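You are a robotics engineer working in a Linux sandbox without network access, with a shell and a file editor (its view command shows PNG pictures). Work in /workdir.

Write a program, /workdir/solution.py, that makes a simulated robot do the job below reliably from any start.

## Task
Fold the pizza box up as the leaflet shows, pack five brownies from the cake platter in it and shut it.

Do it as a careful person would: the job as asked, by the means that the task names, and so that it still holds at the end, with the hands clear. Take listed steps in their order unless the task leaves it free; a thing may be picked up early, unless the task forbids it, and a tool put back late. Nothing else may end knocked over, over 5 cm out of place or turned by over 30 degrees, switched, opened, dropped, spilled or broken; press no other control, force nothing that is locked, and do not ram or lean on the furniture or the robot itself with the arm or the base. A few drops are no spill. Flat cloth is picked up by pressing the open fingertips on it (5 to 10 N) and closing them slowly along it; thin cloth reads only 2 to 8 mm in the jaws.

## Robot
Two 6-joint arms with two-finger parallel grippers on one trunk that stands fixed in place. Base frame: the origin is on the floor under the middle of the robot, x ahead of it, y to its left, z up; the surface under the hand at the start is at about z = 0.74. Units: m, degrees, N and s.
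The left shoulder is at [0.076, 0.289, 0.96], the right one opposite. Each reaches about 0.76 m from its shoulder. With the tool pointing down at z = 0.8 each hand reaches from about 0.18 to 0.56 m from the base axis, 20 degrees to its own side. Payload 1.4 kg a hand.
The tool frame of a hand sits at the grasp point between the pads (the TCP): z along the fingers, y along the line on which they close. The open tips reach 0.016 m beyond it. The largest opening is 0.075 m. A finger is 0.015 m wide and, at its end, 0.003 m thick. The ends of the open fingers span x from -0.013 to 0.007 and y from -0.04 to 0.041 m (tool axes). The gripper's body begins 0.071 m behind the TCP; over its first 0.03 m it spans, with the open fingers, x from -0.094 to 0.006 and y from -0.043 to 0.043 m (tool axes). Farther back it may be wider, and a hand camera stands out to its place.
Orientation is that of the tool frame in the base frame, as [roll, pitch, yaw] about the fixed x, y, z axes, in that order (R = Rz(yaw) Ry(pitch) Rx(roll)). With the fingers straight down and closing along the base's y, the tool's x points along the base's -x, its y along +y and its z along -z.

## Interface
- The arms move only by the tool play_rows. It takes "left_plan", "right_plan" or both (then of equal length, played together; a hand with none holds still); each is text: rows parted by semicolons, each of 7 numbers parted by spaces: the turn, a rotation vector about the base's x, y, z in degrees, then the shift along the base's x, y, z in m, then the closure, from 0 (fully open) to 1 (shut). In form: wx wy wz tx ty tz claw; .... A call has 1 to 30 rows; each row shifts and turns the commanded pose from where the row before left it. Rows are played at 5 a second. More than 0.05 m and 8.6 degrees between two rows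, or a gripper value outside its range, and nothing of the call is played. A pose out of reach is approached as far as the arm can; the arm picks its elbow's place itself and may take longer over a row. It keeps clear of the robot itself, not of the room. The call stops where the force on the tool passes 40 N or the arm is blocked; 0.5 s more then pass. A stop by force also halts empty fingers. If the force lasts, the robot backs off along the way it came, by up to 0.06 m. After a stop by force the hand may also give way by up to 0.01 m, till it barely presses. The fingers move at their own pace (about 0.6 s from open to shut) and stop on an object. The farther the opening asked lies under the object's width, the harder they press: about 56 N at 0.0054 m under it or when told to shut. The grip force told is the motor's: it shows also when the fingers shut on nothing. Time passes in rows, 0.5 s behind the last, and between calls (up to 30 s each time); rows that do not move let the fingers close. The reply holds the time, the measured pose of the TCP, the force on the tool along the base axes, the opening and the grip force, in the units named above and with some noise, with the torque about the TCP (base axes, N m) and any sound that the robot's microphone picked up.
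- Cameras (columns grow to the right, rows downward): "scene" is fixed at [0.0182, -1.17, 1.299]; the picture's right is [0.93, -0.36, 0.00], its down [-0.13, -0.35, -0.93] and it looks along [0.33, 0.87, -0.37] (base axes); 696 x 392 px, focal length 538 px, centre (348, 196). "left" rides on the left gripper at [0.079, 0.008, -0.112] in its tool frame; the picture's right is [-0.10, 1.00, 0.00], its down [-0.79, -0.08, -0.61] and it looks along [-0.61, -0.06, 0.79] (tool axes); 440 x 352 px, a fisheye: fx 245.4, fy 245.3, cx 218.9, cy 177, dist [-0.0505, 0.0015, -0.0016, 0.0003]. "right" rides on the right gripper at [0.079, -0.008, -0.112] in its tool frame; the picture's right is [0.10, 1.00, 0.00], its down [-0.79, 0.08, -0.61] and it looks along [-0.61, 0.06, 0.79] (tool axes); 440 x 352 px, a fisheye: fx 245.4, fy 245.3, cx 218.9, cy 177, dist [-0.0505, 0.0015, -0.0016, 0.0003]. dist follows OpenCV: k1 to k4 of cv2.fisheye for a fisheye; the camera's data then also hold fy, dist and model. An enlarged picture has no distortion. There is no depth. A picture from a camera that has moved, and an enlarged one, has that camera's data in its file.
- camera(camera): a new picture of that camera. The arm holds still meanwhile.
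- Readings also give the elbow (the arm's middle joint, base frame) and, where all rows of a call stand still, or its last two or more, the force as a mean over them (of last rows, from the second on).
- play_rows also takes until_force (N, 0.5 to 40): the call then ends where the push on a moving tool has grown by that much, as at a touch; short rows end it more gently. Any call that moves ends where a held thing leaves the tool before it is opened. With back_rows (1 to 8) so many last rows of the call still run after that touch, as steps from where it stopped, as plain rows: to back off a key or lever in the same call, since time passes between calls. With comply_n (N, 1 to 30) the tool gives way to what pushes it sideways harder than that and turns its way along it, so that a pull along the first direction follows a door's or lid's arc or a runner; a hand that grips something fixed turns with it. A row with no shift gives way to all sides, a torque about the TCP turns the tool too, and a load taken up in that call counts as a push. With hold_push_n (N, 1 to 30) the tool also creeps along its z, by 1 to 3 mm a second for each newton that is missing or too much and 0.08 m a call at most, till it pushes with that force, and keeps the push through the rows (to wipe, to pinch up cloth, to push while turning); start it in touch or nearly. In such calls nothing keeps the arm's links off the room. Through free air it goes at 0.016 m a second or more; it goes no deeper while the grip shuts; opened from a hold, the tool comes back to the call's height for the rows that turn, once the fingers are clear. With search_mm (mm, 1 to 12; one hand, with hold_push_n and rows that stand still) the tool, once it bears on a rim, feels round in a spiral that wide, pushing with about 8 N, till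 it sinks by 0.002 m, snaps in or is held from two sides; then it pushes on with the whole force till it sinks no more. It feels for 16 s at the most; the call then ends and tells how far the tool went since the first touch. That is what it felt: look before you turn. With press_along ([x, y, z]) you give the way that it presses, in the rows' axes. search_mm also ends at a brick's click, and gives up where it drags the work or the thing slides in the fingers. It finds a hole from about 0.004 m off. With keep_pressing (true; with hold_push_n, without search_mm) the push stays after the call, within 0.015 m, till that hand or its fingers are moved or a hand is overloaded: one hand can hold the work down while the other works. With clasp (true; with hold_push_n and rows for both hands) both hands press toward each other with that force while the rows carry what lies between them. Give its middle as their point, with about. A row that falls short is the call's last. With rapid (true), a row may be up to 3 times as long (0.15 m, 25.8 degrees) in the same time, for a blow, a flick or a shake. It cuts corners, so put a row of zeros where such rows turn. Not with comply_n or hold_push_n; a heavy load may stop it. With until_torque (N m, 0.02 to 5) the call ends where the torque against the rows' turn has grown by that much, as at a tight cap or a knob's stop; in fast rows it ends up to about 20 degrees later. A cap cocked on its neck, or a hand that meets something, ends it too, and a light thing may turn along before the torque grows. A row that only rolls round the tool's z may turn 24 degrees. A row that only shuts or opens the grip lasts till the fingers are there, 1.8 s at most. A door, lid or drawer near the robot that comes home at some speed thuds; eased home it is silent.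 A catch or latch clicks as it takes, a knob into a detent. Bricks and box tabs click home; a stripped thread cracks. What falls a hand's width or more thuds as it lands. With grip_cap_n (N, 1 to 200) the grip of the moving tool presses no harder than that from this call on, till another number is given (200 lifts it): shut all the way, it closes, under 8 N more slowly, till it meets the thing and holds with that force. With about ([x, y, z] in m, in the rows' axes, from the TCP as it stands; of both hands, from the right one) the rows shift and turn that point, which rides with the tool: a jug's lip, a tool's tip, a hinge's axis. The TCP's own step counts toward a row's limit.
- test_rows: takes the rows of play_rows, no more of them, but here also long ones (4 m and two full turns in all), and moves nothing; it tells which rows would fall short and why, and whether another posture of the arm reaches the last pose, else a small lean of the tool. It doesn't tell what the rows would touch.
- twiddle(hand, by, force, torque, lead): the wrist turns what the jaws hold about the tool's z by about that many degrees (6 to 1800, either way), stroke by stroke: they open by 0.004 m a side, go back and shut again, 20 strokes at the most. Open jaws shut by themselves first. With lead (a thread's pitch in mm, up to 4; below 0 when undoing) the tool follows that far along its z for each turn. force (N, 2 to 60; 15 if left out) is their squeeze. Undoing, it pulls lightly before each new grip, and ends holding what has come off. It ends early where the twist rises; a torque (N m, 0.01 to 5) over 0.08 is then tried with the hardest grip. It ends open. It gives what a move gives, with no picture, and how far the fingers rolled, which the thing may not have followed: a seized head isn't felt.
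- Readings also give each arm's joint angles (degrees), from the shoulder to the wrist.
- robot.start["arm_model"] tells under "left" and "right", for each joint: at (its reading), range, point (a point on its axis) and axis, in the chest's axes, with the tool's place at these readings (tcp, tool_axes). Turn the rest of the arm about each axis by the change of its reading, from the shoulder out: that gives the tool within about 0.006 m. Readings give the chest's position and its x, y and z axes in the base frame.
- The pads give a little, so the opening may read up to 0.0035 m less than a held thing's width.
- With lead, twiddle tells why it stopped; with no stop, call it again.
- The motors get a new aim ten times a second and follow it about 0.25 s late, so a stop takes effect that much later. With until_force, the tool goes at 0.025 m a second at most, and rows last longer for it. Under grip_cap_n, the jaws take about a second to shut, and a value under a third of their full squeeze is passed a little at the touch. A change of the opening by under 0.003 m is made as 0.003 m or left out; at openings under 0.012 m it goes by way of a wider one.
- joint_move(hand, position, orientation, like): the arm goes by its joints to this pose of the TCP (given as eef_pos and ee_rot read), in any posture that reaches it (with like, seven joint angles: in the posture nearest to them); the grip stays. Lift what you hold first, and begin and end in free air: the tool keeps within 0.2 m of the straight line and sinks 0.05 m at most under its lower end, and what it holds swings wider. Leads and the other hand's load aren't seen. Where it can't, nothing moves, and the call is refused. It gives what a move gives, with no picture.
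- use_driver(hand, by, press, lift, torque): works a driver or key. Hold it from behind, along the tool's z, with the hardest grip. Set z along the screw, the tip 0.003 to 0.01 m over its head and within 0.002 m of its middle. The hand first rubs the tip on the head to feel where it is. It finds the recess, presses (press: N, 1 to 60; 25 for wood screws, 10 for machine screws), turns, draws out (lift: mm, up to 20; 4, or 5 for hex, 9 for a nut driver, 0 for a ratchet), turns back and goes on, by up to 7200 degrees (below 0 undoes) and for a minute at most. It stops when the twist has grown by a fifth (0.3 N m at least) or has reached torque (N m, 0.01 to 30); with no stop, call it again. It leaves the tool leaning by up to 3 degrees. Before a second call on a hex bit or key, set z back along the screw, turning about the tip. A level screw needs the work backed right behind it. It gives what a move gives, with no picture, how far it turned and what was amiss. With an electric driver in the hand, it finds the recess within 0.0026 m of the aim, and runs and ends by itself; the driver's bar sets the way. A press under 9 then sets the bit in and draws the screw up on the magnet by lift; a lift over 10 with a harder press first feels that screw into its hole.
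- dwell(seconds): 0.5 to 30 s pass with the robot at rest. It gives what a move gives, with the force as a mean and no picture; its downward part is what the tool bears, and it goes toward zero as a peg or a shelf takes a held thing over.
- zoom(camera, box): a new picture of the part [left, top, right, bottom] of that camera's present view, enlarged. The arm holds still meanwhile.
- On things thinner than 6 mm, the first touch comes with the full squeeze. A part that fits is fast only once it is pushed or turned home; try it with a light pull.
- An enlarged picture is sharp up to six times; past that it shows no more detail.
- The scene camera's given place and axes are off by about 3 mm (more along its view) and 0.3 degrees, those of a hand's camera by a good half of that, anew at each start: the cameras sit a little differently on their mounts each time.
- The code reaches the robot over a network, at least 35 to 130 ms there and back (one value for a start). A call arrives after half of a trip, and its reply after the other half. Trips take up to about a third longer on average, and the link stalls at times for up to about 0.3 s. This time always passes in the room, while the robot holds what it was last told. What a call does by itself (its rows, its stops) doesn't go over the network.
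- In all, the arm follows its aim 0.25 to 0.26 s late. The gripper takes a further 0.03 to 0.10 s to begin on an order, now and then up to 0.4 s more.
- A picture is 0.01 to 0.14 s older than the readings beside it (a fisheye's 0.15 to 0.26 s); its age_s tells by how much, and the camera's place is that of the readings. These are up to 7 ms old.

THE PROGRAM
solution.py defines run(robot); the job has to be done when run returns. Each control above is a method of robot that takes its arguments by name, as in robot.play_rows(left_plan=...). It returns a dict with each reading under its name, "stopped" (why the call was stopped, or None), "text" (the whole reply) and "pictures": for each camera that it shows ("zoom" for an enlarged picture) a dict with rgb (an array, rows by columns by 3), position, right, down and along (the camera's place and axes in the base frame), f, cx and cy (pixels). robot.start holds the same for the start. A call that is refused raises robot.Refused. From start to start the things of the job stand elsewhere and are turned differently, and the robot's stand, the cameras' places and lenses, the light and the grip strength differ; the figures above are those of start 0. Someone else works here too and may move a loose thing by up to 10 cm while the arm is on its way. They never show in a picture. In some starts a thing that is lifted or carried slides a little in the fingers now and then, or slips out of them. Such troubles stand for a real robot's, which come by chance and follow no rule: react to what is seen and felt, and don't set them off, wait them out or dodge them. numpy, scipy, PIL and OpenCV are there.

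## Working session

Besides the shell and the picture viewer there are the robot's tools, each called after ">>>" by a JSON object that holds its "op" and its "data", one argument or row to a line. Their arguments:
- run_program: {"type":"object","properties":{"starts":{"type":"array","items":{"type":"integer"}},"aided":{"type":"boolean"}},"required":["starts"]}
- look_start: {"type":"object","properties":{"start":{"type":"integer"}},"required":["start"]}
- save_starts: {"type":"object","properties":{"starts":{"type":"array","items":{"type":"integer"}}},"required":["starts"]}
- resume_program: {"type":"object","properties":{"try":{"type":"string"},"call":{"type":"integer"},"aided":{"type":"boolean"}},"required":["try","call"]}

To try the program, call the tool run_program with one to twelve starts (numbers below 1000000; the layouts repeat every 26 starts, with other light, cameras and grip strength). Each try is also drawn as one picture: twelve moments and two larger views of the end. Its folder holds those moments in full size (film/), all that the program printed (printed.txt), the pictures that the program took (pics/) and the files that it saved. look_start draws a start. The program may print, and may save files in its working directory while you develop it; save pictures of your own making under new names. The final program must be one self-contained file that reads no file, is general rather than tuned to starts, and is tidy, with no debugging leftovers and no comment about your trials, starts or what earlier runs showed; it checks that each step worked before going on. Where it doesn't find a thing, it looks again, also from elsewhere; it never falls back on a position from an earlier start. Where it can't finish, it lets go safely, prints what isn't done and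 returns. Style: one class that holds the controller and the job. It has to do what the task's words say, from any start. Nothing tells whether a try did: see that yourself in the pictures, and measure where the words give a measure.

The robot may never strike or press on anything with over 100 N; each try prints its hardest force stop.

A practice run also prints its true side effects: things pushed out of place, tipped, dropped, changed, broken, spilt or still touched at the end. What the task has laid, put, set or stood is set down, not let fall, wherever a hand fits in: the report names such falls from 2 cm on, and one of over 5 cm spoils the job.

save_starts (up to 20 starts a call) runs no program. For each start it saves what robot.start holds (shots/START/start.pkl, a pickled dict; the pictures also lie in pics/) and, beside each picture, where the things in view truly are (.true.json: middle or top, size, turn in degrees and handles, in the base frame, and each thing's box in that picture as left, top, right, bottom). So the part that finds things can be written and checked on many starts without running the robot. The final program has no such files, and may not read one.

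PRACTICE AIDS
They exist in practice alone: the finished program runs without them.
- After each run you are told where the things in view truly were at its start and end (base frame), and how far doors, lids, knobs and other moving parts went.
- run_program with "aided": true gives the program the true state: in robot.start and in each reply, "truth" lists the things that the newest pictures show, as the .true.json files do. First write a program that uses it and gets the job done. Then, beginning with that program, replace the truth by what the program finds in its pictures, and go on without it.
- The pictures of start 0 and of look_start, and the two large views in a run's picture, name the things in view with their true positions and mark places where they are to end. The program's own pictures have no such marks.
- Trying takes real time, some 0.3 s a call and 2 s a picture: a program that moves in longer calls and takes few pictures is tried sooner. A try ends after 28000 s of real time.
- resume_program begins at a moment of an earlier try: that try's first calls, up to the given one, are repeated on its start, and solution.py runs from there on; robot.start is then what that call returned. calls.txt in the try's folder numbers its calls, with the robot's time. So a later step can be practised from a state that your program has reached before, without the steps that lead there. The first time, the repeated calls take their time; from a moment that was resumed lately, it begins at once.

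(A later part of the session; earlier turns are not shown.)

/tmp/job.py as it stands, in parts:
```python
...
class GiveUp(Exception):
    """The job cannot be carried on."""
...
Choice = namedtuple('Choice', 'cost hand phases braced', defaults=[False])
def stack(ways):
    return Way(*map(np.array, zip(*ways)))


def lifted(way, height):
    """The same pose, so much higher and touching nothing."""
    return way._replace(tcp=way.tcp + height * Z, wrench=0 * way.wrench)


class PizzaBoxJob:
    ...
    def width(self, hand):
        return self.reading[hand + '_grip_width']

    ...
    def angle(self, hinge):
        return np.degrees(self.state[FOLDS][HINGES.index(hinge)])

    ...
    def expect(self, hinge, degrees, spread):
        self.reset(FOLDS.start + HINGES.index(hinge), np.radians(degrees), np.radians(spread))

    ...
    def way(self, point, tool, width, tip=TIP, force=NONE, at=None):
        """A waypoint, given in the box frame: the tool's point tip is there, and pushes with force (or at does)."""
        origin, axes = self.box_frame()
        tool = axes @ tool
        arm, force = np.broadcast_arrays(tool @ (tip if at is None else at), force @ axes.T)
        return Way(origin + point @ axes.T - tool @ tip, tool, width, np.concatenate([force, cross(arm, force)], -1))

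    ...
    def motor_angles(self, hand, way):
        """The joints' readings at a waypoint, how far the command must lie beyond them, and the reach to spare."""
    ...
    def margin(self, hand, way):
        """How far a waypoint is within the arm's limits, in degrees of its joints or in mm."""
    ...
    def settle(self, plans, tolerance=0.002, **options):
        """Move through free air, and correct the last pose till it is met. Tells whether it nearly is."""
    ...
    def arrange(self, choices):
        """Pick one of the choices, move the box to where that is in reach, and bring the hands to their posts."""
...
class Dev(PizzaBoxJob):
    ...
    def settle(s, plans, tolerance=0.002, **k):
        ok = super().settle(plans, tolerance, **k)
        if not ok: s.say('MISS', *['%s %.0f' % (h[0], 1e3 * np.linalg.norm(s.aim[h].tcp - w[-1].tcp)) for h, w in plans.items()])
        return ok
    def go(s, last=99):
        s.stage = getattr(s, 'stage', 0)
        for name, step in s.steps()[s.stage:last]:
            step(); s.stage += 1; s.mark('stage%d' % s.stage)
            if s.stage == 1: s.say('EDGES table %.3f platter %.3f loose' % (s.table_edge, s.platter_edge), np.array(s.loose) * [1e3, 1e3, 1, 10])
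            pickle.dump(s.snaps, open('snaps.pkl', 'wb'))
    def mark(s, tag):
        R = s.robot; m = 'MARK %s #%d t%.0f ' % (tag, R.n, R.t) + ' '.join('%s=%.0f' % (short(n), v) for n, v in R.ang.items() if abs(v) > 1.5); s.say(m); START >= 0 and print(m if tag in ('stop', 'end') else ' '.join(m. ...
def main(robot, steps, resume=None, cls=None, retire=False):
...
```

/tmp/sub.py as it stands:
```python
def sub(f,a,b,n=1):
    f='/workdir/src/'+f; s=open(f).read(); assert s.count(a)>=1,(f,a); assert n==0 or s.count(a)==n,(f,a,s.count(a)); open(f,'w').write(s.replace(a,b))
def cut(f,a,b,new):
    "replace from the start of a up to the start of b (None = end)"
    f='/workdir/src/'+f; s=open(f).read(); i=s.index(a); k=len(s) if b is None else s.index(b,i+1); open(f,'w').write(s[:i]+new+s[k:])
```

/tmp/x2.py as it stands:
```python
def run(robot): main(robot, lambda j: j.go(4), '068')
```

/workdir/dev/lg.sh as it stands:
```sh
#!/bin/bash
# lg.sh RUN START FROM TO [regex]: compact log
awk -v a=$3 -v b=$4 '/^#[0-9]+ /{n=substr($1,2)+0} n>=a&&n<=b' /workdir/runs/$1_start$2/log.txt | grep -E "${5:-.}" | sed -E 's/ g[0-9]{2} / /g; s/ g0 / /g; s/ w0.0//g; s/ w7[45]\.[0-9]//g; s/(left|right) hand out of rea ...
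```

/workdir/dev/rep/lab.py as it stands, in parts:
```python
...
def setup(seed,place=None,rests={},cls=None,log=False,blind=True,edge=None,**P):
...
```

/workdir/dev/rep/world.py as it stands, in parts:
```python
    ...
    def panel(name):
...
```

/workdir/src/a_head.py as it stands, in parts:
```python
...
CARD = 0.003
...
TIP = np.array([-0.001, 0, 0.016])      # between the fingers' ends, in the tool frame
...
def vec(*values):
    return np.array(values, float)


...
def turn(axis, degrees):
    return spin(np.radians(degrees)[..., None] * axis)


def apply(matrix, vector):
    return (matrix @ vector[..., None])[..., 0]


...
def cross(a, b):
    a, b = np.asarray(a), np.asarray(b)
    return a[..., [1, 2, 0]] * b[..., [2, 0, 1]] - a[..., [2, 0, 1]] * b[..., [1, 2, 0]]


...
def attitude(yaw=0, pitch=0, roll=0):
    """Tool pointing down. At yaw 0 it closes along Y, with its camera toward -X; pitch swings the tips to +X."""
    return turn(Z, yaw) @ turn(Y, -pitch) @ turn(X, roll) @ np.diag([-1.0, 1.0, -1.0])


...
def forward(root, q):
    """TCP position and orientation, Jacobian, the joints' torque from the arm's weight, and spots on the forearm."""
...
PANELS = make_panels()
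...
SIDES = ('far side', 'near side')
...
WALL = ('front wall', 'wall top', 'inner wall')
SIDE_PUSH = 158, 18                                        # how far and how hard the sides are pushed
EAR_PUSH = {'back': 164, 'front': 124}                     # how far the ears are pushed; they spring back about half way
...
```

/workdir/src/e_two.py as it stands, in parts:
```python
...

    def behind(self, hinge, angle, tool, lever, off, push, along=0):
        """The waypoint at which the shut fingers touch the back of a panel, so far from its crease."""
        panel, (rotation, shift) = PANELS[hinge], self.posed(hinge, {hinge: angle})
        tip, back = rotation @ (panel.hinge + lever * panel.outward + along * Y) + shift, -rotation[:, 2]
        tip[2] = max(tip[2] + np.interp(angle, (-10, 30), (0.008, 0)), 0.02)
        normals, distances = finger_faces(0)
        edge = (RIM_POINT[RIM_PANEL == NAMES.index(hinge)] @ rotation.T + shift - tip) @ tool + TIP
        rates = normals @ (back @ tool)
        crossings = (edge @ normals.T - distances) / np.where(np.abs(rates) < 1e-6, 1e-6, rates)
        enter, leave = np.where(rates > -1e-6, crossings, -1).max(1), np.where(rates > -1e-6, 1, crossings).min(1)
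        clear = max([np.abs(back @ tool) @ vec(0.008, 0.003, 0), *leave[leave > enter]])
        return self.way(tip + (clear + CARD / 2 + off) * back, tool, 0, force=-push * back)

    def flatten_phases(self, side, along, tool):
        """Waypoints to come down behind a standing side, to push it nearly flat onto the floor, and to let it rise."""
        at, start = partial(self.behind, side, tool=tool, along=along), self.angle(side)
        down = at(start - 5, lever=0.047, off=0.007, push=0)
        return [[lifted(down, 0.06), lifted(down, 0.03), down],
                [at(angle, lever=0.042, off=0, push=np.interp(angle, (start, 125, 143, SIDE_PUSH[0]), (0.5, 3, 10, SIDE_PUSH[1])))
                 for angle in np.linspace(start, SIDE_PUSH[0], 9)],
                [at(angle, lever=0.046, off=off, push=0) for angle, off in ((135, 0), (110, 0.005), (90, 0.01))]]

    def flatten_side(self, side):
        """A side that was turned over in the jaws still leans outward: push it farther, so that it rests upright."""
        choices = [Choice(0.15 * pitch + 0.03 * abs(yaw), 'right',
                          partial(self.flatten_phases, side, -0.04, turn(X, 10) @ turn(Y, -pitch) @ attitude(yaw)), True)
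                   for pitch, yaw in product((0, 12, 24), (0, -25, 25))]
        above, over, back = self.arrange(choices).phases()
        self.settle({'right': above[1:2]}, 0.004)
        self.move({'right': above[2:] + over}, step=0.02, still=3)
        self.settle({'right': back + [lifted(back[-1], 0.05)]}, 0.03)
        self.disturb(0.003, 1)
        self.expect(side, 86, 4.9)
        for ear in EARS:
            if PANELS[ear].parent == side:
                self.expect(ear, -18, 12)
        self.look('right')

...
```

```bash
cd /workdir; W=150 dev/lg.sh 073 2 0 400 'flatten|fold_ear [^S]|MISS|MARK|stopped|OOR|FAIL'
```

```text
#98 flatten_s |r 136,-38,75 F0,0,0 
#99 flatten_s |r 133,-40,69 F-0,0,0 
#100 flatten_s fS=144 fBE=-22 fFE=-22 |r 72,-41,29 F7,-0,9 
#101 flatten_s fS=81 fBE=-7 fFE=-7 |r 118,-38,96 F1,1,-1 
#102 flatten_s SEE r ok 0.87 98 est 378,-1,-1.1 fS~81(81)±1 fFE~-5(-7)±2 fBE~-8(-7)±1 nS~75(76)±2 nBE~-5(-1)±4
#105 flatten_s |r -139,-39,69 F0,-0,0 
#106 flatten_s nS=160 nFE=-73 nBE=-73 |r -58,-39,20 F-7,1,15 
#107 flatten_s nS=85 nFE=-35 nBE=-35 |r -123,-40,96 F0,0,0 
#108 flatten_s SEE r ok 0.85 161 est 378,-1,-0.7 fS~81(81)±2 fFE~-5(-7)±2 fBE~-8(-7)±1 nS~86(85)±1 nFE~-34(-35)±1 nBE~-36(-35)±1
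MARK stage3 #108 nFE=-35 nS=85 nBE=-35 fS=81 fFE=-7 fBE=-7
MARK stage4 #138 nFE=68 nS=85 nBE=88 fS=76 fFE=68 fBE=86
MARK end #138 nFE=68 nS=85 nBE=88 fS=76 fFE=68 fBE=86
```

```bash
cd /workdir; cat > /tmp/p.py <<'EOF'
exec(open('/tmp/sub.py').read())
sub('a_head.py', "SIDE_PUSH = 158, 18 ", "SIDE_PUSH = 158, 14 ")
sub('e_two.py', "def behind(self, hinge, angle, tool, lever, off, push, along=0):", "def behind(self, hinge, angle, tool, lever, off, push, along=0, press=0):")
sub('e_two.py', "force=-push * back)", "force=-push * back - press * Z)")
cut('e_two.py', '    def flatten_phases(', '        above, over, back = self.arrange(choices).phases()\n        self.settle({\'right\'', '''    def flatten_phases(self, side, pitch, yaw):
        """Waypoints to come down behind a standing side, to push it nearly flat onto the floor, and to let it rise."""
        start, (end, press) = self.angle(side), SIDE_PUSH

        def at(angle, lever, off=0.0, load=0):
            tool = turn(X, 10) @ turn(Y, np.interp(angle, (90, 140), (-pitch, 0))) @ attitude(yaw)
            return self.behind(side, angle, tool, lever, off, load * np.interp(angle, (start, 125), (0.5, 3)), -0.04,
                               load * np.interp(angle, (125, 143, end), (0, 8, press)))

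        down = at(start - 5, 0.047, 0.007)
        return [[lifted(down, 0.06), lifted(down, 0.03), down], [at(angle, 0.042, load=1) for angle in np.linspace(start, end, 9)],
                [at(135, 0.046), at(110, 0.046, 0.005), at(90, 0.046, 0.01)]]

    def flatten_side(self, side):
        """A side that was turned over in the jaws still leans outward: push it farther, so that it rests upright."""
        choices = [Choice(0.15 * pitch + 0.03 * abs(yaw), 'right', partial(self.flatten_phases, side, pitch, yaw), True)
                   for pitch, yaw in product((0, 12, 24), (0, -25, 25))]
''')
sub('e_two.py', "self.expect(ear, -18, 12)", "self.expect(ear, -24, 12)")
EOF
python3 /tmp/p.py; dev/mk.sh /tmp/x2.py
```

```text
(no output)
```

>>> {"op": "resume_program", "data": {
  "try": "068_start2",
  "call": 92,
  "aided": true
}}

```text
start 2: the program ran to its end; ended at 226 s after 46 calls; force stops 0; side effects: bake box is still touched; picture: runs/074_start2/film.png
truly, at the start (base frame, m): pizza box middle [0.351, -0.021, 0.741], turned 173.0 degrees; brownie middle [0.563, -0.164, 0.757], turned -88.0 degrees; pizza box inside top [0.351, -0.023, 0.743], turned 173.0 degrees; brownie middle [0.562, 0.069, 0.757], turned -87.0 degrees; brownie middle [0.562, -0.086, 0.757], turned -91.0 degrees; brownie middle [0.562, -0.241, 0.757], turned -87.0 degrees; brownie middle [0.561, -0.009, 0.757], turned -92.0 degrees; pizza box right front ear middle [0.246, 0.12, 0.741], turned to -0.0 degrees (shut 90.0, open 0.0); pizza box right side middle [0.23, -0.006, 0.741], turned to 0.0 degrees (shut 90.0, open 0.0); pizza box front wall middle [0.367, 0.105, 0.741], turned to -0.0 degrees (shut 90.0, open 0.0); pizza box lid flap middle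 [0.305, -0.385, 0.741], turned to 0.0 degrees (shut 90.0, open 0.0); pizza box wall top middle [0.371, 0.134, 0.741], turned to -0.0 degrees (shut 90.0, open 0.0); pizza box inner wall middle [0.374, 0.162, 0.741], turned to 0.0 degrees (shut 90.0, open 0.0); pizza box right back ear middle [0.214, -0.132, 0.741], turned to 0.0 degrees (shut 90.0, open 0.0); pizza box back wall middle [0.335, -0.148, 0.741], turned to -0.0 degrees (shut 90.0, open 0.0); pizza box right lid wing middle [0.208, -0.258, 0.741], turned to 0.0 degrees (shut 90.0, open 0.0)
truly, at the end (base frame, m): pizza box middle [0.358, 0.0, 0.741], turned 177.0 degrees; brownie middle [0.563, -0.164, 0.757], turned -88.0 degrees; pizza box inside top [0.358, -0.001, 0.743], turned 177.0 degrees; brownie middle [0.562, 0.069, 0.757], turned -87.0 degrees; brownie middle [0.562, -0.086, 0.757], turned -91.0 degrees; brownie middle [0.562, -0.241, 0.757], turned -87.0 degrees; brownie middle [0.561, -0.009, 0.757], turned -92.0 degrees; pizza box back wall middle [0.351, -0.127, 0.741], turned to 0.0 degrees (shut 90.0, open 0.0); pizza box right back ear middle [0.275, -0.097, 0.775], turned to 82.6 degrees (shut 90.0, open 0.0); pizza box left back ear middle [0.428, -0.104, 0.774], turned to 85.6 degrees (shut 90.0, open 0.0); pizza box right front ear middle [0.285, 0.116, 0.774], turned to 62.7 degrees (shut 90.0, open 0.0); pizza box right side middle [0.254, 0.007, 0.766], turned to 71.3 degrees (shut 90.0, open 0.0); pizza box left side middle [0.462, -0.006, 0.766], turned to 73.8 degrees (shut 90.0, open 0.0); pizza box front wall middle [0.366, 0.127, 0.742], turned to 0.8 degrees (shut 90.0, open 0.0); pizza box wall top middle [0.368, 0.156, 0.742], turned to 0.2 degrees (shut 90.0, open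 0.0); pizza box inner wall middle [0.369, 0.184, 0.743], turned to 0.1 degrees (shut 90.0, open 0.0)
truly, parts that move: pizza box right front ear turns from 90 (shut) to 0 (open) degrees: -0 at the start, -6.9 to 123.3 on the way, 62.7 at the end; pizza box right side turns from 90 (shut) to 0 (open) degrees: 0 at the start, 0 to 137.9 on the way, 71.3 at the end; pizza box front wall turns from 90 (shut) to 0 (open) degrees: -0 at the start, -0 to 0.9 on the way, 0.8 at the end; pizza box lid flap turns from 90 (shut) to 0 (open) degrees: 0 at the start, 0 to 0.1 on the way, 0.1 at the end; pizza box wall top turns from 90 (shut) to 0 (open) degrees: -0 at the start, -0 to 0.2 on the way, 0.2 at the end; pizza box inner wall turns from 90 (shut) to 0 (open) degrees: 0 at the start, 0 to 0.1 on the way, 0.1 at the end; pizza box right back ear turns from 90 (shut) to 0 (open) degrees: 0 at the start, -6.9 to 159.8 on the way, 82.6 at the end; pizza box back wall turns from 90 (shut) to 0 (open) degrees: -0 at the start, -0.1 to -0 on the way, 0 at the end
stage3 #107 t174; stage4 #138 t226; MARK end #138 t226 nFE=63 nS=71 nBE=83 fS=74 fFE=66 fBE=86;
```

```bash
cd /workdir; W=150 dev/lg.sh 074 2 0 400 'flatten|fold_ear|MISS|MARK|stopped|OOR|FAIL'
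```

```text
#98 flatten_s |r 133,-39,72 F0,0,0 
#99 flatten_s fS=101 |r 105,-45,6 F7,1,7 
#100 flatten_s B358,0,-3.0 fS=77 |r 118,-41,96 F1,1,-1 
#101 flatten_s SEE r ok 0.56 55 est 377,-2,-3.9 fS~85(77)±3 fFE~-3(-6)±2 fBE~-1(-6)±1 nS~75(76)±2 nBE~-5(-1)±4
#104 flatten_s |r -137,-39,69 F-1,-0,0 
#105 flatten_s nBE=-7 nS=138 nFE=-7 |r -101,-65,9 F-7,0,10 
#106 flatten_s nFE=-1 nS=78 nBE=-1 |r -122,-39,95 F-0,-0,-0 
#107 flatten_s SEE r ok 0.86 177 est 371,-3,-3.9 fS~81(77)±2 fFE~-3(-6)±2 fBE~-2(-6)±1 nS~88(78)±5 nBE~-3(-1)±1
MARK stage3 #107 nS=78 fS=77 fFE=-6 fBE=-6
#110 fold_ear |r 133,-117,69 F0,-0,0 
#111 fold_ear fBE=164 fS=67 |r 90,-54,35 F-1,-1,0 
#112 fold_ear fBE=86 |r 49,-109,118 F0,1,-0 
#113 fold_ear SEE r ok 0.93 150 est 371,-5,-4.5 fS~70(67)±2 fFE~-3(-6)±1 fBE~89(86)±1 nS~88(78)±5 nBE~-3(-1)±1
#116 fold_ear |r -131,-119,74 F-1,0,0 
#117 fold_ear nBE=160 nS=71 |r -83,-57,29 F0,1,0 
#118 fold_ear nBE=83 |r -44,-114,106 F0,1,-1 
#119 fold_ear SEE r ok 0.95 181 est 371,-5,-4.3 fS~71(67)±2 fFE~-3(-6)±1 fBE~89(86)±2 nS~91(71)±4 nFE~3(-1)±2 nBE~84(83)±3
#127 fold_ear |l 139,120,59 F0,1,2 
#128 fold_ear fFE=129 fS=74 |l 67,72,42 F-1,1,1 
#129 fold_ear fFE=66 |l 61,136,117 F-1,-0,-0 
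#130 fold_ear SEE l ok 0.89 94 est 372,-3,-3.8 fS~74(74)±1 fFE~69(66)±1 fBE~90(86)±3 nS~91(71)±7 nFE~3(-1)±2 nBE~84(83)±4
#133 fold_ear |l -157,124,50 F0,0,-0 
#134 fold_ear |l -159,124,50 F-1,2,-0 
#135 fold_ear |l -155,121,52 F-1,0,-0 
#136 fold_ear nFE=123 |l -68,76,42 F-0,1,-0 
#137 fold_ear nFE=63 |l -65,135,122 F-0,-0,-0 
#138 fold_ear SEE l ok 0.81 143 est 372,-2,-4.0 fS~76(74)±2 fFE~68(66)±2 fBE~93(86)±2 nS~70(71)±1 nFE~62(63)±3 nBE~84(83)±4
MARK stage4 #138 nFE=63 nS=71 nBE=83 fS=74 fFE=66 fBE=86
MARK end #138 nFE=63 nS=71 nBE=83 fS=74 fFE=66 fBE=86
```

```bash
cd /workdir; cat > /tmp/p.py <<'EOF'
exec(open('/tmp/sub.py').read())
sub('a_head.py', "SIDE_PUSH = 158, 14 ", "SIDE_PUSH = 157, 16 ")
sub('e_two.py', "along=0, press=0):", "along=0):")
sub('e_two.py', "force=-push * back - press * Z)", "force=-push * back)")
cut('e_two.py', '        start, (end, press) = self.angle(side)', '        down = at(start - 5', '''        start, (end, push) = self.angle(side), SIDE_PUSH

        def at(angle, lever, off=0.0, load=0):
            tool = turn(X, 10) @ turn(Y, np.interp(angle, (90, 140), (-pitch, 8 * (side == 'far side')))) @ attitude(yaw)
            return self.behind(side, angle, tool, lever, off, load * np.interp(angle, (start, 125, 143, end), (0.5, 5, 10, push)), -0.04)

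''')
EOF
python3 /tmp/p.py; dev/mk.sh /tmp/x2.py; cat > /tmp/t1.py <<'EOF'
exec(open('/workdir/dev/rep/lab.py').read())
for edge in (.479,.58):
  j=setup(1,(min(.376,edge-.134)-.004,0,0),dict(fS=72,nS=72),edge=edge)
  for side in SIDES:
    for pitch in (0,12):
        ph=j.flatten_phases(side,pitch,0); W=stack([w for p in ph for w in p]); q,g,_=j.motor_angles('right',W); J=forward(j.root['right'],q)[2]
        print(edge,side,pitch,j.margin('right',W).round(),(1e3*np.linalg.norm(apply(J[:,:3],g),axis=-1)).round()[6:12])
EOF
python3 /tmp/t1.py
```

```text
0.479 far side 0 [ 6. 13. 18. 28. 29. 28. 26. 25. 24. 23. 24. 22. 29. 28. 29.] [24. 29. 34. 46. 58. 69.]
0.479 far side 12 [39. 44. 49. 49. 46. 42. 39. 35. 30. 24. 24. 22. 31. 41. 50.] [27. 32. 36. 47. 58. 69.]
0.479 near side 0 [14. 13. 12. 23. 28. 29. 27. 27. 27. 27. 28. 27. 35. 40. 34.] [21. 25. 27. 37. 42. 45.]
0.479 near side 12 [18.  9.  2.  2.  6.  9. 12. 13. 18. 25. 28. 27. 32. 26. 14.] [20. 24. 26. 36. 42. 45.]
0.58 far side 0 [-21. -15. -10.  -0.   8.  12.  12.  14.  15.  14.  16.  20.  18.   9.   2.] [24. 29. 34. 46. 58. 71.]
0.58 far side 12 [24. 31. 37. 43. 44. 41. 34. 28. 22. 16. 16. 20. 22. 34. 44.] [27. 32. 36. 47. 58. 71.]
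0.58 near side 0 [45. 45. 24. 23. 29. 34. 40. 40. 39. 35. 33. 31. 50. 47. 37.] [22. 26. 28. 38. 43. 46.]
0.58 near side 12 [46. 33.  3.  2.  6.  9. 18. 29. 39. 35. 33. 31. 50. 29. 14.] [21. 25. 27. 37. 43. 46.]
```

```bash
cd /workdir; cat /tmp/s22.py | head -40; sed -n '/^def evolve/,/^def [a-z]*(/p' dev/rep/lab.py; sed -n '/^def fresh/,+8p' dev/rep/lab.py;  sed -n '/^def cine/,+8p' dev/rep/lab.py
```

```text
exec(open('/workdir/dev/rep/lab.py').read())
def prep(seed,log=False,kind=None,cls=None):
    r=np.random.default_rng(seed); u=r.uniform; E=u(61,71); S=u(71,78); kind=kind or 'ABmB'[seed%4]; FW=0
    WT,IW=dict(A=(u(8,14),u(0,3)),m=(u(5,10),u(5,11)),B=(u(0,2),u(12,22)),R=((38,66),(46,30),(5,45),(45,15),(25,50))[r.integers(5)])[kind]
    if kind=='R': FW=u(40,60); E=max(E,FW+22+u(0,12))
    j=setup(seed,(.37+u(-.025,.015),u(-.03,.03),u(-4,4)),dict(fS=S+u(-2,2)+1,nS=S+u(-2,2)+1,fFE=E+u(-3,3),nFE=E+u(-3,3),fBE=88,nBE=88,FW=FW,WT=WT,IW=IW),edge=.58,log=log,cls=cls,
            mu_card=u(.55,.9),mu_pad=u(.95,1.25),fw=u(.85,1.1),moment=u(1.1,1.4),band=u(.06,.13),soft=u(.27,.38),side=u(1.15,1.7),ear=u(1.05,1.5),**vary(seed))
    j.w.M[HINGES.index('wall top')]*=dict(A=u(.85,1.1),B=u(1.05,1.3)).get(kind,u(.95,1.15))
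    j.jump('right',lifted(j.brace_way('right'),.02)); j.jump('left',lifted(j.wall_way(*COME[1]),.01)); j.brace('right')
    j.settle({'left':[j.wall_way(*COME[1])]},.002); j.clicks=0; j.p0=j.w.place(); return j
def note(j,t,say=True,film=False):
    a=np.r_[j.A('FW','WT','IW'),j.A('fFE'),j.A('nFE'),j.A('fS'),j.A('nS'),j.inner_tip()[1:],1e3*j.width('left'),1e3*np.hypot(*(j.w.place()-j.p0)[:2])]
    say and print(t,a.round().astype(int),con(j).replace('floor/Rf-1','R')); film and section(j,t,y0=60,y1=220,z1=130); return a
def top_way(j,rise,bend,width=0,moment=0,up=0,push=0,d=.005):
    tool=turn(X,rise+bend-90)@attitude(); crease=vec(-.008,.1015+.051*cos(rise),.0015+.051*sin(rise))
    way=j.way(crease+(d-up)*tool[:,2],tool,width,force=push*vec(0,sin(rise),-cos(rise)))
    return way._replace(wrench=way.wrench+np.r_[NONE,moment*j.box_frame()[1][:,0]])
def twist(j,say=False,film=False,d=.005,cap=25,M=.45,F=10,end=(12,92),rise=42):
    T=partial(top_way,j,d=d); n=lambda t:note(j,t,say,film)
    j.stroke([(150,38,45,0),(185,60,25,0),(180,112,10,0),(120,112,10,60)],.025,0); n('over')
    j.move({'left':[T(rise,38,.06,up=.03),T(rise,30,.05,up=.005)]},.02); n('down')
    j.move({'left':[T(rise,15,.02),T(rise,5,0)]},.012,still=3,grip_cap_n=cap); n('shut')
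    for a in (1,2,3):
        j.move({'left':[T(rise+s*(end[0]-rise),s*end[1],0,M*min(3*s,1),push=F*min(3*s,1)) for s in (a/3-1/6,a/3)]},.012,still=2*(a==3)); b=n('twist')
    j.move({'left':[T(25,70,.02,up=.01),T(35,50,.04,up=.03),T(35,50,.04,up=.08)]},.02,still=1,grip_cap_n=200); return b,n('free')
if __name__=='__main__':
    j=prep(1); n=lambda t:note(j,t,True,True)
    j.stroke(HOOK,still=0); n('hook'); j.stroke(DUCK,.025,0); j.stroke(RAISE); n('raise'); twist(j,True,True); j.save(5)
def evolve(f,x,sigma,worlds,gens,pairs=24,rate=.5,name='/tmp/evo',fmt=lambda x:x.round(1).tolist()):
    """f(world, x) -> (score, extras...). Antithetic search; sigma 0 keeps an entry fixed."""
    r=np.random.default_rng(int(time.time())); x=np.array(x,float); sigma=np.array(sigma,float); v=0*x; t=time.time()
    for g in range(gens):
        if os.path.exists(name+'.stop'): break
        E=r.normal(size=(pairs,)+x.shape); W=r.permutation(np.arange(max(pairs,worlds))%worlds)[:pairs]
        R=fresh(f,[(w,x+k*sigma*e) for w,e in zip(W,E) for k in (1,-1)]); n=max(len(a) for a in R if not isinstance(a,str)); R=np.array([[0]*n if isinstance(a,str) else a for a in R],float)
        d=R[0::2,0]-R[1::2,0]; d=np.clip(d/(np.abs(d).mean()+.05),-2.5,2.5); v=.4*v+rate*np.tensordot(d,E,1)/pairs; x=x+sigma*v
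        print(g,'%.0fs'%(time.time()-t),R.mean(0).round(2),flush=True); np.save(name+'.npy',x)
    return x
def fresh(f,args):
    """Each call in a new fork, so that prepared worlds stay as they are."""
    global _F; _F=f
    with mp.get_context('fork').Pool(2,maxtasksperchild=1) as p: return p.map(_call,list(args),1)
def evolve(f,x,sigma,worlds,gens,pairs=24,rate=.5,name='/tmp/evo',fmt=lambda x:x.round(1).tolist()):
    """f(world, x) -> (score, extras...). Antithetic search; sigma 0 keeps an entry fixed."""
    r=np.random.default_rng(int(time.time())); x=np.array(x,float); sigma=np.array(sigma,float); v=0*x; t=time.time()
    for g in range(gens):
        if os.path.exists(name+'.stop'): break
def cine(j,every,**k):
    j.next=j.w.t
    def hook(w):
        if w.t>=j.next: j.next=w.t+every; section(j,**k)
    j.w.hook=hook
def fresh(f,args):
    """Each call in a new fork, so that prepared worlds stay as they are."""
    global _F; _F=f
    with mp.get_context('fork').Pool(2,maxtasksperchild=1) as p: return p.map(_call,list(args),1)
```

>>> {"op": "resume_program", "data": {
  "try": "068_start2",
  "call": 92,
  "aided": true
}}

```text
start 2: the program ran to its end; ended at 230 s after 48 calls; force stops 0; side effects: bake box is still touched; picture: runs/075_start2/film.png
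truly, at the start (base frame, m): pizza box middle [0.351, -0.021, 0.741], turned 173.0 degrees; brownie middle [0.563, -0.164, 0.757], turned -88.0 degrees; pizza box inside top [0.351, -0.023, 0.743], turned 173.0 degrees; brownie middle [0.562, 0.069, 0.757], turned -87.0 degrees; brownie middle [0.562, -0.086, 0.757], turned -91.0 degrees; brownie middle [0.562, -0.241, 0.757], turned -87.0 degrees; brownie middle [0.561, -0.009, 0.757], turned -92.0 degrees; pizza box right front ear middle [0.246, 0.12, 0.741], turned to -0.0 degrees (shut 90.0, open 0.0); pizza box right side middle [0.23, -0.006, 0.741], turned to 0.0 degrees (shut 90.0, open 0.0); pizza box front wall middle [0.367, 0.105, 0.741], turned to -0.0 degrees (shut 90.0, open 0.0); pizza box lid flap middle [0.305, -0.385, 0.741], turned to 0.0 degrees (shut 90.0, open 0.0); pizza box wall top middle [0.371, 0.134, 0.741], turned to -0.0 degrees (shut 90.0, open 0.0); pizza box inner wall middle [0.374, 0.162, 0.741], turned to 0.0 degrees (shut 90.0, open 0.0); pizza box right back ear middle [0.214, -0.132, 0.741], turned to 0.0 degrees (shut 90.0, open 0.0); pizza box back wall middle [0.335, -0.148, 0.741], turned to -0.0 degrees (shut 90.0, open 0.0); pizza box right lid wing middle [0.208, -0.258, 0.741], turned to 0.0 degrees (shut 90.0, open 0.0)
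truly, at the end (base frame, m): pizza box middle [0.366, 0.002, 0.741], turned -180.0 degrees; brownie middle [0.563, -0.164, 0.757], turned -88.0 degrees; pizza box inside top [0.366, 0.001, 0.743], turned -180.0 degrees; brownie middle [0.562, 0.069, 0.757], turned -87.0 degrees; brownie middle [0.562, -0.086, 0.757], turned -91.0 degrees; brownie middle [0.562, -0.241, 0.757], turned -87.0 degrees; brownie middle [0.561, -0.009, 0.757], turned -92.0 degrees; pizza box back wall middle [0.366, -0.125, 0.741], turned to 0.0 degrees (shut 90.0, open 0.0); pizza box left back ear middle [0.443, -0.096, 0.774], turned to 88.4 degrees (shut 90.0, open 0.0); pizza box right back ear middle [0.264, -0.125, 0.766], turned to 0.8 degrees (shut 90.0, open 0.0); pizza box right front ear middle [0.288, 0.113, 0.773], turned to 64.1 degrees (shut 90.0, open 0.0); pizza box right side middle [0.263, 0.002, 0.766], turned to 76.0 degrees (shut 90.0, open 0.0); pizza box front wall middle [0.365, 0.13, 0.742], turned to 0.9 degrees (shut 90.0, open 0.0); pizza box wall top middle [0.365, 0.159, 0.742], turned to 0.2 degrees (shut 90.0, open 0.0); pizza box left side middle [0.47, 0.003, 0.766], turned to 72.4 degrees (shut 90.0, open 0.0); pizza box inner wall middle [0.365, 0.187, 0.743], turned to 0.0 degrees (shut 90.0, open 0.0)
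truly, parts that move: pizza box right front ear turns from 90 (shut) to 0 (open) degrees: -0 at the start, -1.3 to 124.4 on the way, 64.1 at the end; pizza box right side turns from 90 (shut) to 0 (open) degrees: 0 at the start, 0 to 120 on the way, 76 at the end; pizza box front wall turns from 90 (shut) to 0 (open) degrees: -0 at the start, -0 to 1 on the way, 0.9 at the end; pizza box lid flap turns from 90 (shut) to 0 (open) degrees: 0 at the start, 0 to 0 on the way, 0 at the end; pizza box wall top turns from 90 (shut) to 0 (open) degrees: -0 at the start, -0 to 0.2 on the way, 0.2 at the end; pizza box inner wall turns from 90 (shut) to 0 (open) degrees: 0 at the start, 0 to 0.1 on the way, 0 at the end; pizza box right back ear turns from 90 (shut) to 0 (open) degrees: 0 at the start, -1 to 0.8 on the way, 0.8 at the end; pizza box back wall turns from 90 (shut) to 0 (open) degrees: -0 at the start, -0.1 to -0 on the way, 0 at the end
stage3 #108 t176; stage4 #140 t230; MARK end #140 t230 nFE=64 nS=76 fS=72 fFE=68 fBE=88;
```

```bash
cd /workdir; W=150 dev/lg.sh 075 2 0 400 'flatten|fold_ear.*=|MISS|MARK|stopped|OOR|FAIL'
```

```text
#98 flatten_s |r 133,-39,75 F-1,-1,0 
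#99 flatten_s |r 132,-40,70 F-1,-0,0 
#100 flatten_s fS=64 |r 35,-56,5 F5,0,9 
#101 flatten_s |r 116,-37,98 F0,0,-1 
#102 flatten_s SEE r ok 0.81 105 est 379,-0,-1.3 fS~66(64)±1 fFE~-5(-6)±1 fBE~-7(-6)±1 nS~75(76)±2 nBE~-5(-1)±4
#105 flatten_s |r -136,-39,69 F0,-0,0 
#106 flatten_s |r -24,-51,4 F-2,1,3 
#107 flatten_s nS=67 |r -121,-38,98 F0,1,0 
#108 flatten_s SEE r ok 0.91 198 est 378,-2,-0.6 fS~66(64)±2 fFE~-5(-6)±1 fBE~-7(-6)±1 nS~88(67)±5 nFE~-4(-1)±3 nBE~-5(-1)±1
MARK stage3 #108 nS=67 fS=64 fFE=-6 fBE=-6
#113 fold_ear fBE=171 |r 99,-51,39 F-2,-1,0 
#114 fold_ear fBE=88 |r 61,-107,129 F0,-0,-0 
#119 fold_ear FW=1 nS=120 nBE=0 |r -88,-58,35 F0,-1,2 
#120 fold_ear B366,2,0.0 nS=76 |r -42,-110,109 F-0,0,-1 
#132 fold_ear fFE=132 fS=72 |l 71,72,45 F-1,0,0 
#133 fold_ear fFE=68 |l 64,135,119 F-0,-0,-1 
#138 fold_ear nFE=124 nS=78 |l -62,75,37 F-1,1,1 
#139 fold_ear nFE=64 nS=76 |l -58,133,114 F1,-0,-1 
MARK stage4 #140 nFE=64 nS=76 fS=72 fFE=68 fBE=88
MARK end #140 nFE=64 nS=76 fS=72 fFE=68 fBE=88
```

```bash
cd /workdir; cat > /tmp/p.py <<'EOF'
exec(open('/tmp/sub.py').read())
cut('e_two.py', '        start, (end, push) = self.angle(side)', '    def flatten_side(', '''        start, (end, push), panel = self.angle(side), SIDE_PUSH, PANELS[side]
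        tool, slant = turn(X, 10) @ attitude(yaw), 8 * (side == 'far side')

        def at(angle, off=0.0, load=0):
            swing = turn(cross(panel.outward, Z), angle)
            spot = np.interp(angle, (125, 150), (0.037, 0.044)) * panel.outward - (CARD / 2 + off) * Z
            return self.way(panel.hinge + vec(0, -0.04, CARD / 2) + swing @ spot,
                            turn(Y, np.interp(angle, (90, 140), (-pitch, slant))) @ tool, 0, TIP + 0.008 * panel.outward,
                            load * np.interp(angle, (start, 125, 143, end), (0.5, 4, 10, push)) * swing[:, 2])

        down = self.behind(side, start - 5, turn(Y, -pitch) @ tool, 0.046, 0.007, 0, -0.04)
        return [[lifted(down, 0.06), lifted(down, 0.03), down], [at(angle, load=1) for angle in np.linspace(start, end, 9)],
                [at(135, 0.002), at(110, 0.01), at(90, 0.018)]]

''')
EOF
python3 /tmp/p.py; dev/mk.sh /tmp/x2.py; python3 /tmp/t1.py
```

```text
0.479 far side 0 [ 7. 13. 18. 30. 31. 30. 28. 26. 25. 23. 25. 23. 28. 28. 24.] [20. 24. 28. 44. 57. 68.]
0.479 far side 12 [38. 44. 49. 49. 46. 44. 41. 36. 31. 25. 25. 23. 30. 41. 50.] [22. 26. 30. 45. 57. 68.]
0.479 near side 0 [13. 13. 11. 25. 25. 24. 21. 19. 18. 19. 22. 21. 25. 30. 28.] [17. 20. 22. 34. 40. 42.]
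0.479 near side 12 [16.  7. -1.  1.  1.  2.  5.  6.  9. 16. 22. 21. 22. 16.  3.] [16. 19. 21. 33. 40. 42.]
0.58 far side 0 [-21. -14. -10.   4.   9.  12.  12.  12.  11.  12.  16.  20.  11.   3.  -4.] [19. 23. 27. 43. 57. 70.]
0.58 far side 12 [23. 31. 36. 45. 45. 42. 35. 29. 23. 15. 16. 20. 15. 31. 42.] [22. 26. 30. 44. 57. 70.]
0.58 near side 0 [45. 44. 22. 26. 29. 32. 35. 38. 40. 36. 34. 32. 41. 35. 28.] [18. 21. 22. 35. 41. 44.]
0.58 near side 12 [43. 31.  1.  0.  1.  3. 11. 21. 30. 36. 34. 32. 38. 16.  3.] [17. 20. 21. 34. 41. 44.]
```

>>> {"op": "resume_program", "data": {
  "try": "068_start2",
  "call": 92,
  "aided": true
}}

```text
start 2: the program ran to its end; ended at 226 s after 45 calls; force stops 0; side effects: bake box is still touched; picture: runs/076_start2/film.png
truly, at the start (base frame, m): pizza box middle [0.351, -0.021, 0.741], turned 173.0 degrees; brownie middle [0.563, -0.164, 0.757], turned -88.0 degrees; pizza box inside top [0.351, -0.023, 0.743], turned 173.0 degrees; brownie middle [0.562, 0.069, 0.757], turned -87.0 degrees; brownie middle [0.562, -0.086, 0.757], turned -91.0 degrees; brownie middle [0.562, -0.241, 0.757], turned -87.0 degrees; brownie middle [0.561, -0.009, 0.757], turned -92.0 degrees; pizza box right front ear middle [0.246, 0.12, 0.741], turned to -0.0 degrees (shut 90.0, open 0.0); pizza box right side middle [0.23, -0.006, 0.741], turned to 0.0 degrees (shut 90.0, open 0.0); pizza box front wall middle [0.367, 0.105, 0.741], turned to -0.0 degrees (shut 90.0, open 0.0); pizza box lid flap middle [0.305, -0.385, 0.741], turned to 0.0 degrees (shut 90.0, open 0.0); pizza box wall top middle [0.371, 0.134, 0.741], turned to -0.0 degrees (shut 90.0, open 0.0); pizza box inner wall middle [0.374, 0.162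, 0.741], turned to 0.0 degrees (shut 90.0, open 0.0); pizza box right back ear middle [0.214, -0.132, 0.741], turned to 0.0 degrees (shut 90.0, open 0.0); pizza box back wall middle [0.335, -0.148, 0.741], turned to -0.0 degrees (shut 90.0, open 0.0); pizza box right lid wing middle [0.208, -0.258, 0.741], turned to 0.0 degrees (shut 90.0, open 0.0)
truly, at the end (base frame, m): pizza box middle [0.363, 0.004, 0.741], turned 178.0 degrees; brownie middle [0.563, -0.164, 0.757], turned -88.0 degrees; pizza box inside top [0.363, 0.002, 0.743], turned 178.0 degrees; brownie middle [0.562, 0.069, 0.757], turned -87.0 degrees; brownie middle [0.562, -0.086, 0.757], turned -91.0 degrees; brownie middle [0.562, -0.241, 0.757], turned -87.0 degrees; brownie middle [0.561, -0.009, 0.757], turned -92.0 degrees; pizza box back wall middle [0.359, -0.123, 0.741], turned to 0.0 degrees (shut 90.0, open 0.0); pizza box right back ear middle [0.287, -0.097, 0.771], turned to 79.8 degrees (shut 90.0, open 0.0); pizza box left back ear middle [0.434, -0.099, 0.772], turned to 85.0 degrees (shut 90.0, open 0.0); pizza box right front ear middle [0.292, 0.116, 0.771], turned to 66.0 degrees (shut 90.0, open 0.0); pizza box right side middle [0.262, 0.007, 0.767], turned to 81.1 degrees (shut 90.0, open 0.0); pizza box left side middle [0.464, 0.001, 0.767], turned to 78.1 degrees (shut 90.0, open 0.0); pizza box front wall middle [0.366, 0.131, 0.742], turned to 0.8 degrees (shut 90.0, open 0.0); pizza box wall top middle [0.367, 0.16, 0.742], turned to 0.2 degrees (shut 90.0, open 0.0); pizza box inner wall middle [0.368, 0.188, 0.743], turned to 0.1 degrees (shut 90.0, open 0.0)
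truly, parts that move: pizza box right front ear turns from 90 (shut) to 0 (open) degrees: -0 at the start, -29.2 to 128.9 on the way, 66 at the end; pizza box right side turns from 90 (shut) to 0 (open) degrees: 0 at the start, 0 to 147.6 on the way, 81.1 at the end; pizza box front wall turns from 90 (shut) to 0 (open) degrees: -0 at the start, -0 to 0.9 on the way, 0.8 at the end; pizza box lid flap turns from 90 (shut) to 0 (open) degrees: 0 at the start, 0 to 0.1 on the way, 0.1 at the end; pizza box wall top turns from 90 (shut) to 0 (open) degrees: -0 at the start, -0 to 0.2 on the way, 0.2 at the end; pizza box inner wall turns from 90 (shut) to 0 (open) degrees: 0 at the start, 0 to 0.1 on the way, 0.1 at the end; pizza box right back ear turns from 90 (shut) to 0 (open) degrees: 0 at the start, -29.1 to 154.1 on the way, 79.8 at the end; pizza box back wall turns from 90 (shut) to 0 (open) degrees: -0 at the start, -0.1 to -0 on the way, 0 at the end
stage3 #108 t176; stage4 #137 t226; MARK end #137 t226 nFE=66 nS=81 nBE=80 fS=78 fFE=67 fBE=85;
```

```bash
cd /workdir; W=150 dev/lg.sh 076 2 0 400 'flatten|fold_ear.*=|MISS|MARK|stopped|OOR|FAIL'
```

```text
#98 flatten_s |r 134,-39,73 F1,-0,-0 
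#99 flatten_s |r 131,-41,67 F0,0,-0 
#100 flatten_s fS=148 fBE=-30 fFE=-30 |r 68,-41,24 F5,-0,14 
#101 flatten_s fS=82 fBE=-11 fFE=-11 |r 121,-39,86 F-0,0,-1 
#102 flatten_s SEE r ok 0.81 103 est 377,-0,-0.9 fS~82(82)±1 fFE~-8(-11)±2 fBE~-12(-11)±1 nS~75(76)±2 nBE~-5(-1)±4
#105 flatten_s |r -138,-38,67 F-1,0,1 
#106 flatten_s nS=148 nFE=-29 nBE=-29 |r -73,-41,23 F-6,-0,17 
#107 flatten_s nS=81 nFE=-11 nBE=-11 |r -125,-39,87 F1,1,-0 
#108 flatten_s SEE r ok 0.85 154 est 377,1,-0.6 fS~82(82)±2 fFE~-8(-11)±2 fBE~-12(-11)±1 nS~90(81)±3 nFE~-12(-11)±1 nBE~-13(-11)±1
MARK stage3 #108 nFE=-11 nS=81 nBE=-11 fS=82 fFE=-11 fBE=-11
#112 fold_ear fBE=163 fS=73 |r 84,-54,36 F-1,-1,1 
#113 fold_ear fBE=85 |r 44,-111,115 F-1,-1,-1 
#118 fold_ear B363,4,-2.0 nBE=154 nS=75 |r -82,-56,34 F0,-1,0 
#119 fold_ear nBE=80 |r -44,-112,106 F-0,-0,-0 
#129 fold_ear fFE=130 fS=78 |l 65,73,42 F-2,2,-1 
#130 fold_ear fFE=67 |l 60,135,116 F-1,-0,-1 
#135 fold_ear nFE=129 nS=81 |l -64,75,39 F-0,2,-0 
#136 fold_ear nFE=66 |l -60,133,116 F-0,0,-1 
MARK stage4 #137 nFE=66 nS=81 nBE=80 fS=78 fFE=67 fBE=85
MARK end #137 nFE=66 nS=81 nBE=80 fS=78 fFE=67 fBE=85
```

```bash
cd /workdir; cat > /tmp/p.py <<'EOF'
exec(open('/tmp/sub.py').read())
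sub('e_two.py', "load * np.interp(angle, (start, 125, 143, end), (0.5, 4, 10, push)) * swing[:, 2])", "load * (np.interp(angle, (start, 125, 143), (0.5, 4, 9)) * swing[:, 2] - np.interp(angle, (135, end), (0, press)) * Z))")
sub('e_two.py', "(end, push), panel", "(end, press), panel")
sub('a_head.py', "SIDE_PUSH = 157, 16 ", "SIDE_PUSH = 158, 15 ")
EOF
python3 /tmp/p.py; cat > /tmp/x2.py <<'EOF'
class Exp(Dev):
    def FINGERTIP(s, h): return -s.width(h) / 2 * Y * (h == 'left' and s.stage == 4)
    def crease_wall(s):
        s.mark('pinched'); r = super().crease_wall(); s.mark('creased'); return r
    def roll(s):
        r = super().roll(); s.mark('roll'); return r
    def inspect(s, *a): raise GiveUp('first roll failed')
def run(robot): main(robot, lambda j: j.go(5), '068', cls=Exp)
EOF
dev/mk.sh /tmp/x2.py; python3 /tmp/t1.py | cut -c1-130
```

```text
0.479 far side 0 [ 7. 13. 18. 30. 31. 30. 28. 26. 25. 24. 24. 17. 28. 28. 24.] [20. 24. 28. 43. 64. 83.]
0.479 far side 12 [38. 44. 49. 49. 46. 43. 41. 36. 30. 25. 24. 17. 30. 41. 50.] [22. 26. 30. 44. 64. 83.]
0.479 near side 0 [13. 13. 11. 25. 25. 24. 21. 19. 18. 17. 10.  1. 25. 30. 28.] [17. 20. 22. 31. 38. 54.]
0.479 near side 12 [16.  7. -1.  1.  1.  2.  5.  6.  9. 15. 10.  1. 22. 16.  3.] [17. 19. 21. 30. 38. 54.]
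0.58 far side 0 [-21. -14. -10.   4.  10.  12.  12.  12.  11.  12.  17.  14.  11.   3.  -4.] [19. 23. 28. 43. 67. 84.]
0.58 far side 12 [23. 31. 36. 45. 45. 42. 35. 29. 22. 15. 17. 14. 15. 31. 42.] [22. 26. 30. 44. 67. 84.]
0.58 near side 0 [45. 44. 22. 26. 29. 32. 35. 38. 40. 37. 34. 27. 41. 35. 28.] [18. 21. 23. 32. 40. 57.]
0.58 near side 12 [43. 31.  1.  0.  1.  3. 11. 21. 31. 37. 34. 27. 38. 16.  3.] [17. 20. 22. 31. 40. 57.]
```

>>> {"op": "resume_program", "data": {
  "try": "068_start2",
  "call": 92,
  "aided": true
}}

```text
start 2: the program ran to its end; ended at 307 s after 79 calls; force stops 0; side effects: bake box is still touched; picture: runs/077_start2/film.png
truly, at the start (base frame, m): pizza box middle [0.351, -0.021, 0.741], turned 173.0 degrees; brownie middle [0.563, -0.164, 0.757], turned -88.0 degrees; pizza box inside top [0.351, -0.023, 0.743], turned 173.0 degrees; brownie middle [0.562, 0.069, 0.757], turned -87.0 degrees; brownie middle [0.562, -0.086, 0.757], turned -91.0 degrees; brownie middle [0.562, -0.241, 0.757], turned -87.0 degrees; brownie middle [0.561, -0.009, 0.757], turned -92.0 degrees; pizza box right front ear middle [0.246, 0.12, 0.741], turned to -0.0 degrees (shut 90.0, open 0.0); pizza box right side middle [0.23, -0.006, 0.741], turned to 0.0 degrees (shut 90.0, open 0.0); pizza box front wall middle [0.367, 0.105, 0.741], turned to -0.0 degrees (shut 90.0, open 0.0); pizza box lid flap middle [0.305, -0.385, 0.741], turned to 0.0 degrees (shut 90.0, open 0.0); pizza box wall top middle [0.371, 0.134, 0.741], turned to -0.0 degrees (shut 90.0, open 0.0); pizza box inner wall middle [0.374, 0.162, 0.741], turned to 0.0 degrees (shut 90.0, open 0.0); pizza box right back ear middle [0.214, -0.132,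 0.741], turned to 0.0 degrees (shut 90.0, open 0.0); pizza box back wall middle [0.335, -0.148, 0.741], turned to -0.0 degrees (shut 90.0, open 0.0); pizza box right lid wing middle [0.208, -0.258, 0.741], turned to 0.0 degrees (shut 90.0, open 0.0)
truly, at the end (base frame, m): pizza box middle [0.366, 0.001, 0.741], turned 180.0 degrees; brownie middle [0.563, -0.164, 0.757], turned -88.0 degrees; pizza box inside top [0.366, -0.001, 0.743], turned 180.0 degrees; brownie middle [0.562, 0.069, 0.757], turned -87.0 degrees; brownie middle [0.562, -0.086, 0.757], turned -91.0 degrees; brownie middle [0.562, -0.241, 0.757], turned -87.0 degrees; brownie middle [0.561, -0.009, 0.757], turned -92.0 degrees; pizza box back wall middle [0.366, -0.126, 0.742], turned to 0.0 degrees (shut 90.0, open 0.0); pizza box right back ear middle [0.289, -0.098, 0.774], turned to 87.9 degrees (shut 90.0, open 0.0); pizza box inner wall middle [0.367, 0.153, 0.79], turned to 42.3 degrees (shut 90.0, open 0.0); pizza box right front ear middle [0.289, 0.111, 0.774], turned to 67.3 degrees (shut 90.0, open 0.0); pizza box left back ear middle [0.443, -0.098, 0.775], turned to 88.2 degrees (shut 90.0, open 0.0); pizza box wall top middle [0.367, 0.153, 0.762], turned to 30.2 degrees (shut 90.0, open 0.0); pizza box front wall middle [0.367, 0.127, 0.75], turned to 20.4 degrees (shut 90.0, open 0.0); pizza box right side middle [0.262, 0.001, 0.766], turned to 73.2 degrees (shut 90.0, open 0.0); pizza box left front ear middle [0.446, 0.111, 0.774], turned to 64.4 degrees (shut 90.0, open 0.0)
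truly, parts that move: pizza box right front ear turns from 90 (shut) to 0 (open) degrees: -0 at the start, -48.1 to 131.4 on the way, 67.3 at the end; pizza box right side turns from 90 (shut) to 0 (open) degrees: 0 at the start, 0 to 153 on the way, 73.2 at the end; pizza box front wall turns from 90 (shut) to 0 (open) degrees: -0 at the start, -0.1 to 70.5 on the way, 20.4 at the end; pizza box lid flap turns from 90 (shut) to 0 (open) degrees: 0 at the start, 0 to 0.1 on the way, 0.1 at the end; pizza box wall top turns from 90 (shut) to 0 (open) degrees: -0 at the start, -1.1 to 62.5 on the way, 30.2 at the end; pizza box inner wall turns from 90 (shut) to 0 (open) degrees: 0 at the start, 0 to 92.5 on the way, 42.3 at the end; pizza box right back ear turns from 90 (shut) to 0 (open) degrees: 0 at the start, -48.1 to 169.9 on the way, 87.9 at the end; pizza box back wall turns from 90 (shut) to 0 (open) degrees: -0 at the start, -0.1 to -0 on the way, 0 at the end
stage3 #108 t176; stage4 #137 t227; pinched #150 t249; creased #165 t291; roll #170 t305; GIVEUP first roll failed
MARK end #171 t307 nFE=67 nS=73 FW=20 WT=30 IW=42 nBE=88 fS=79 fFE=64 fBE=88;
```

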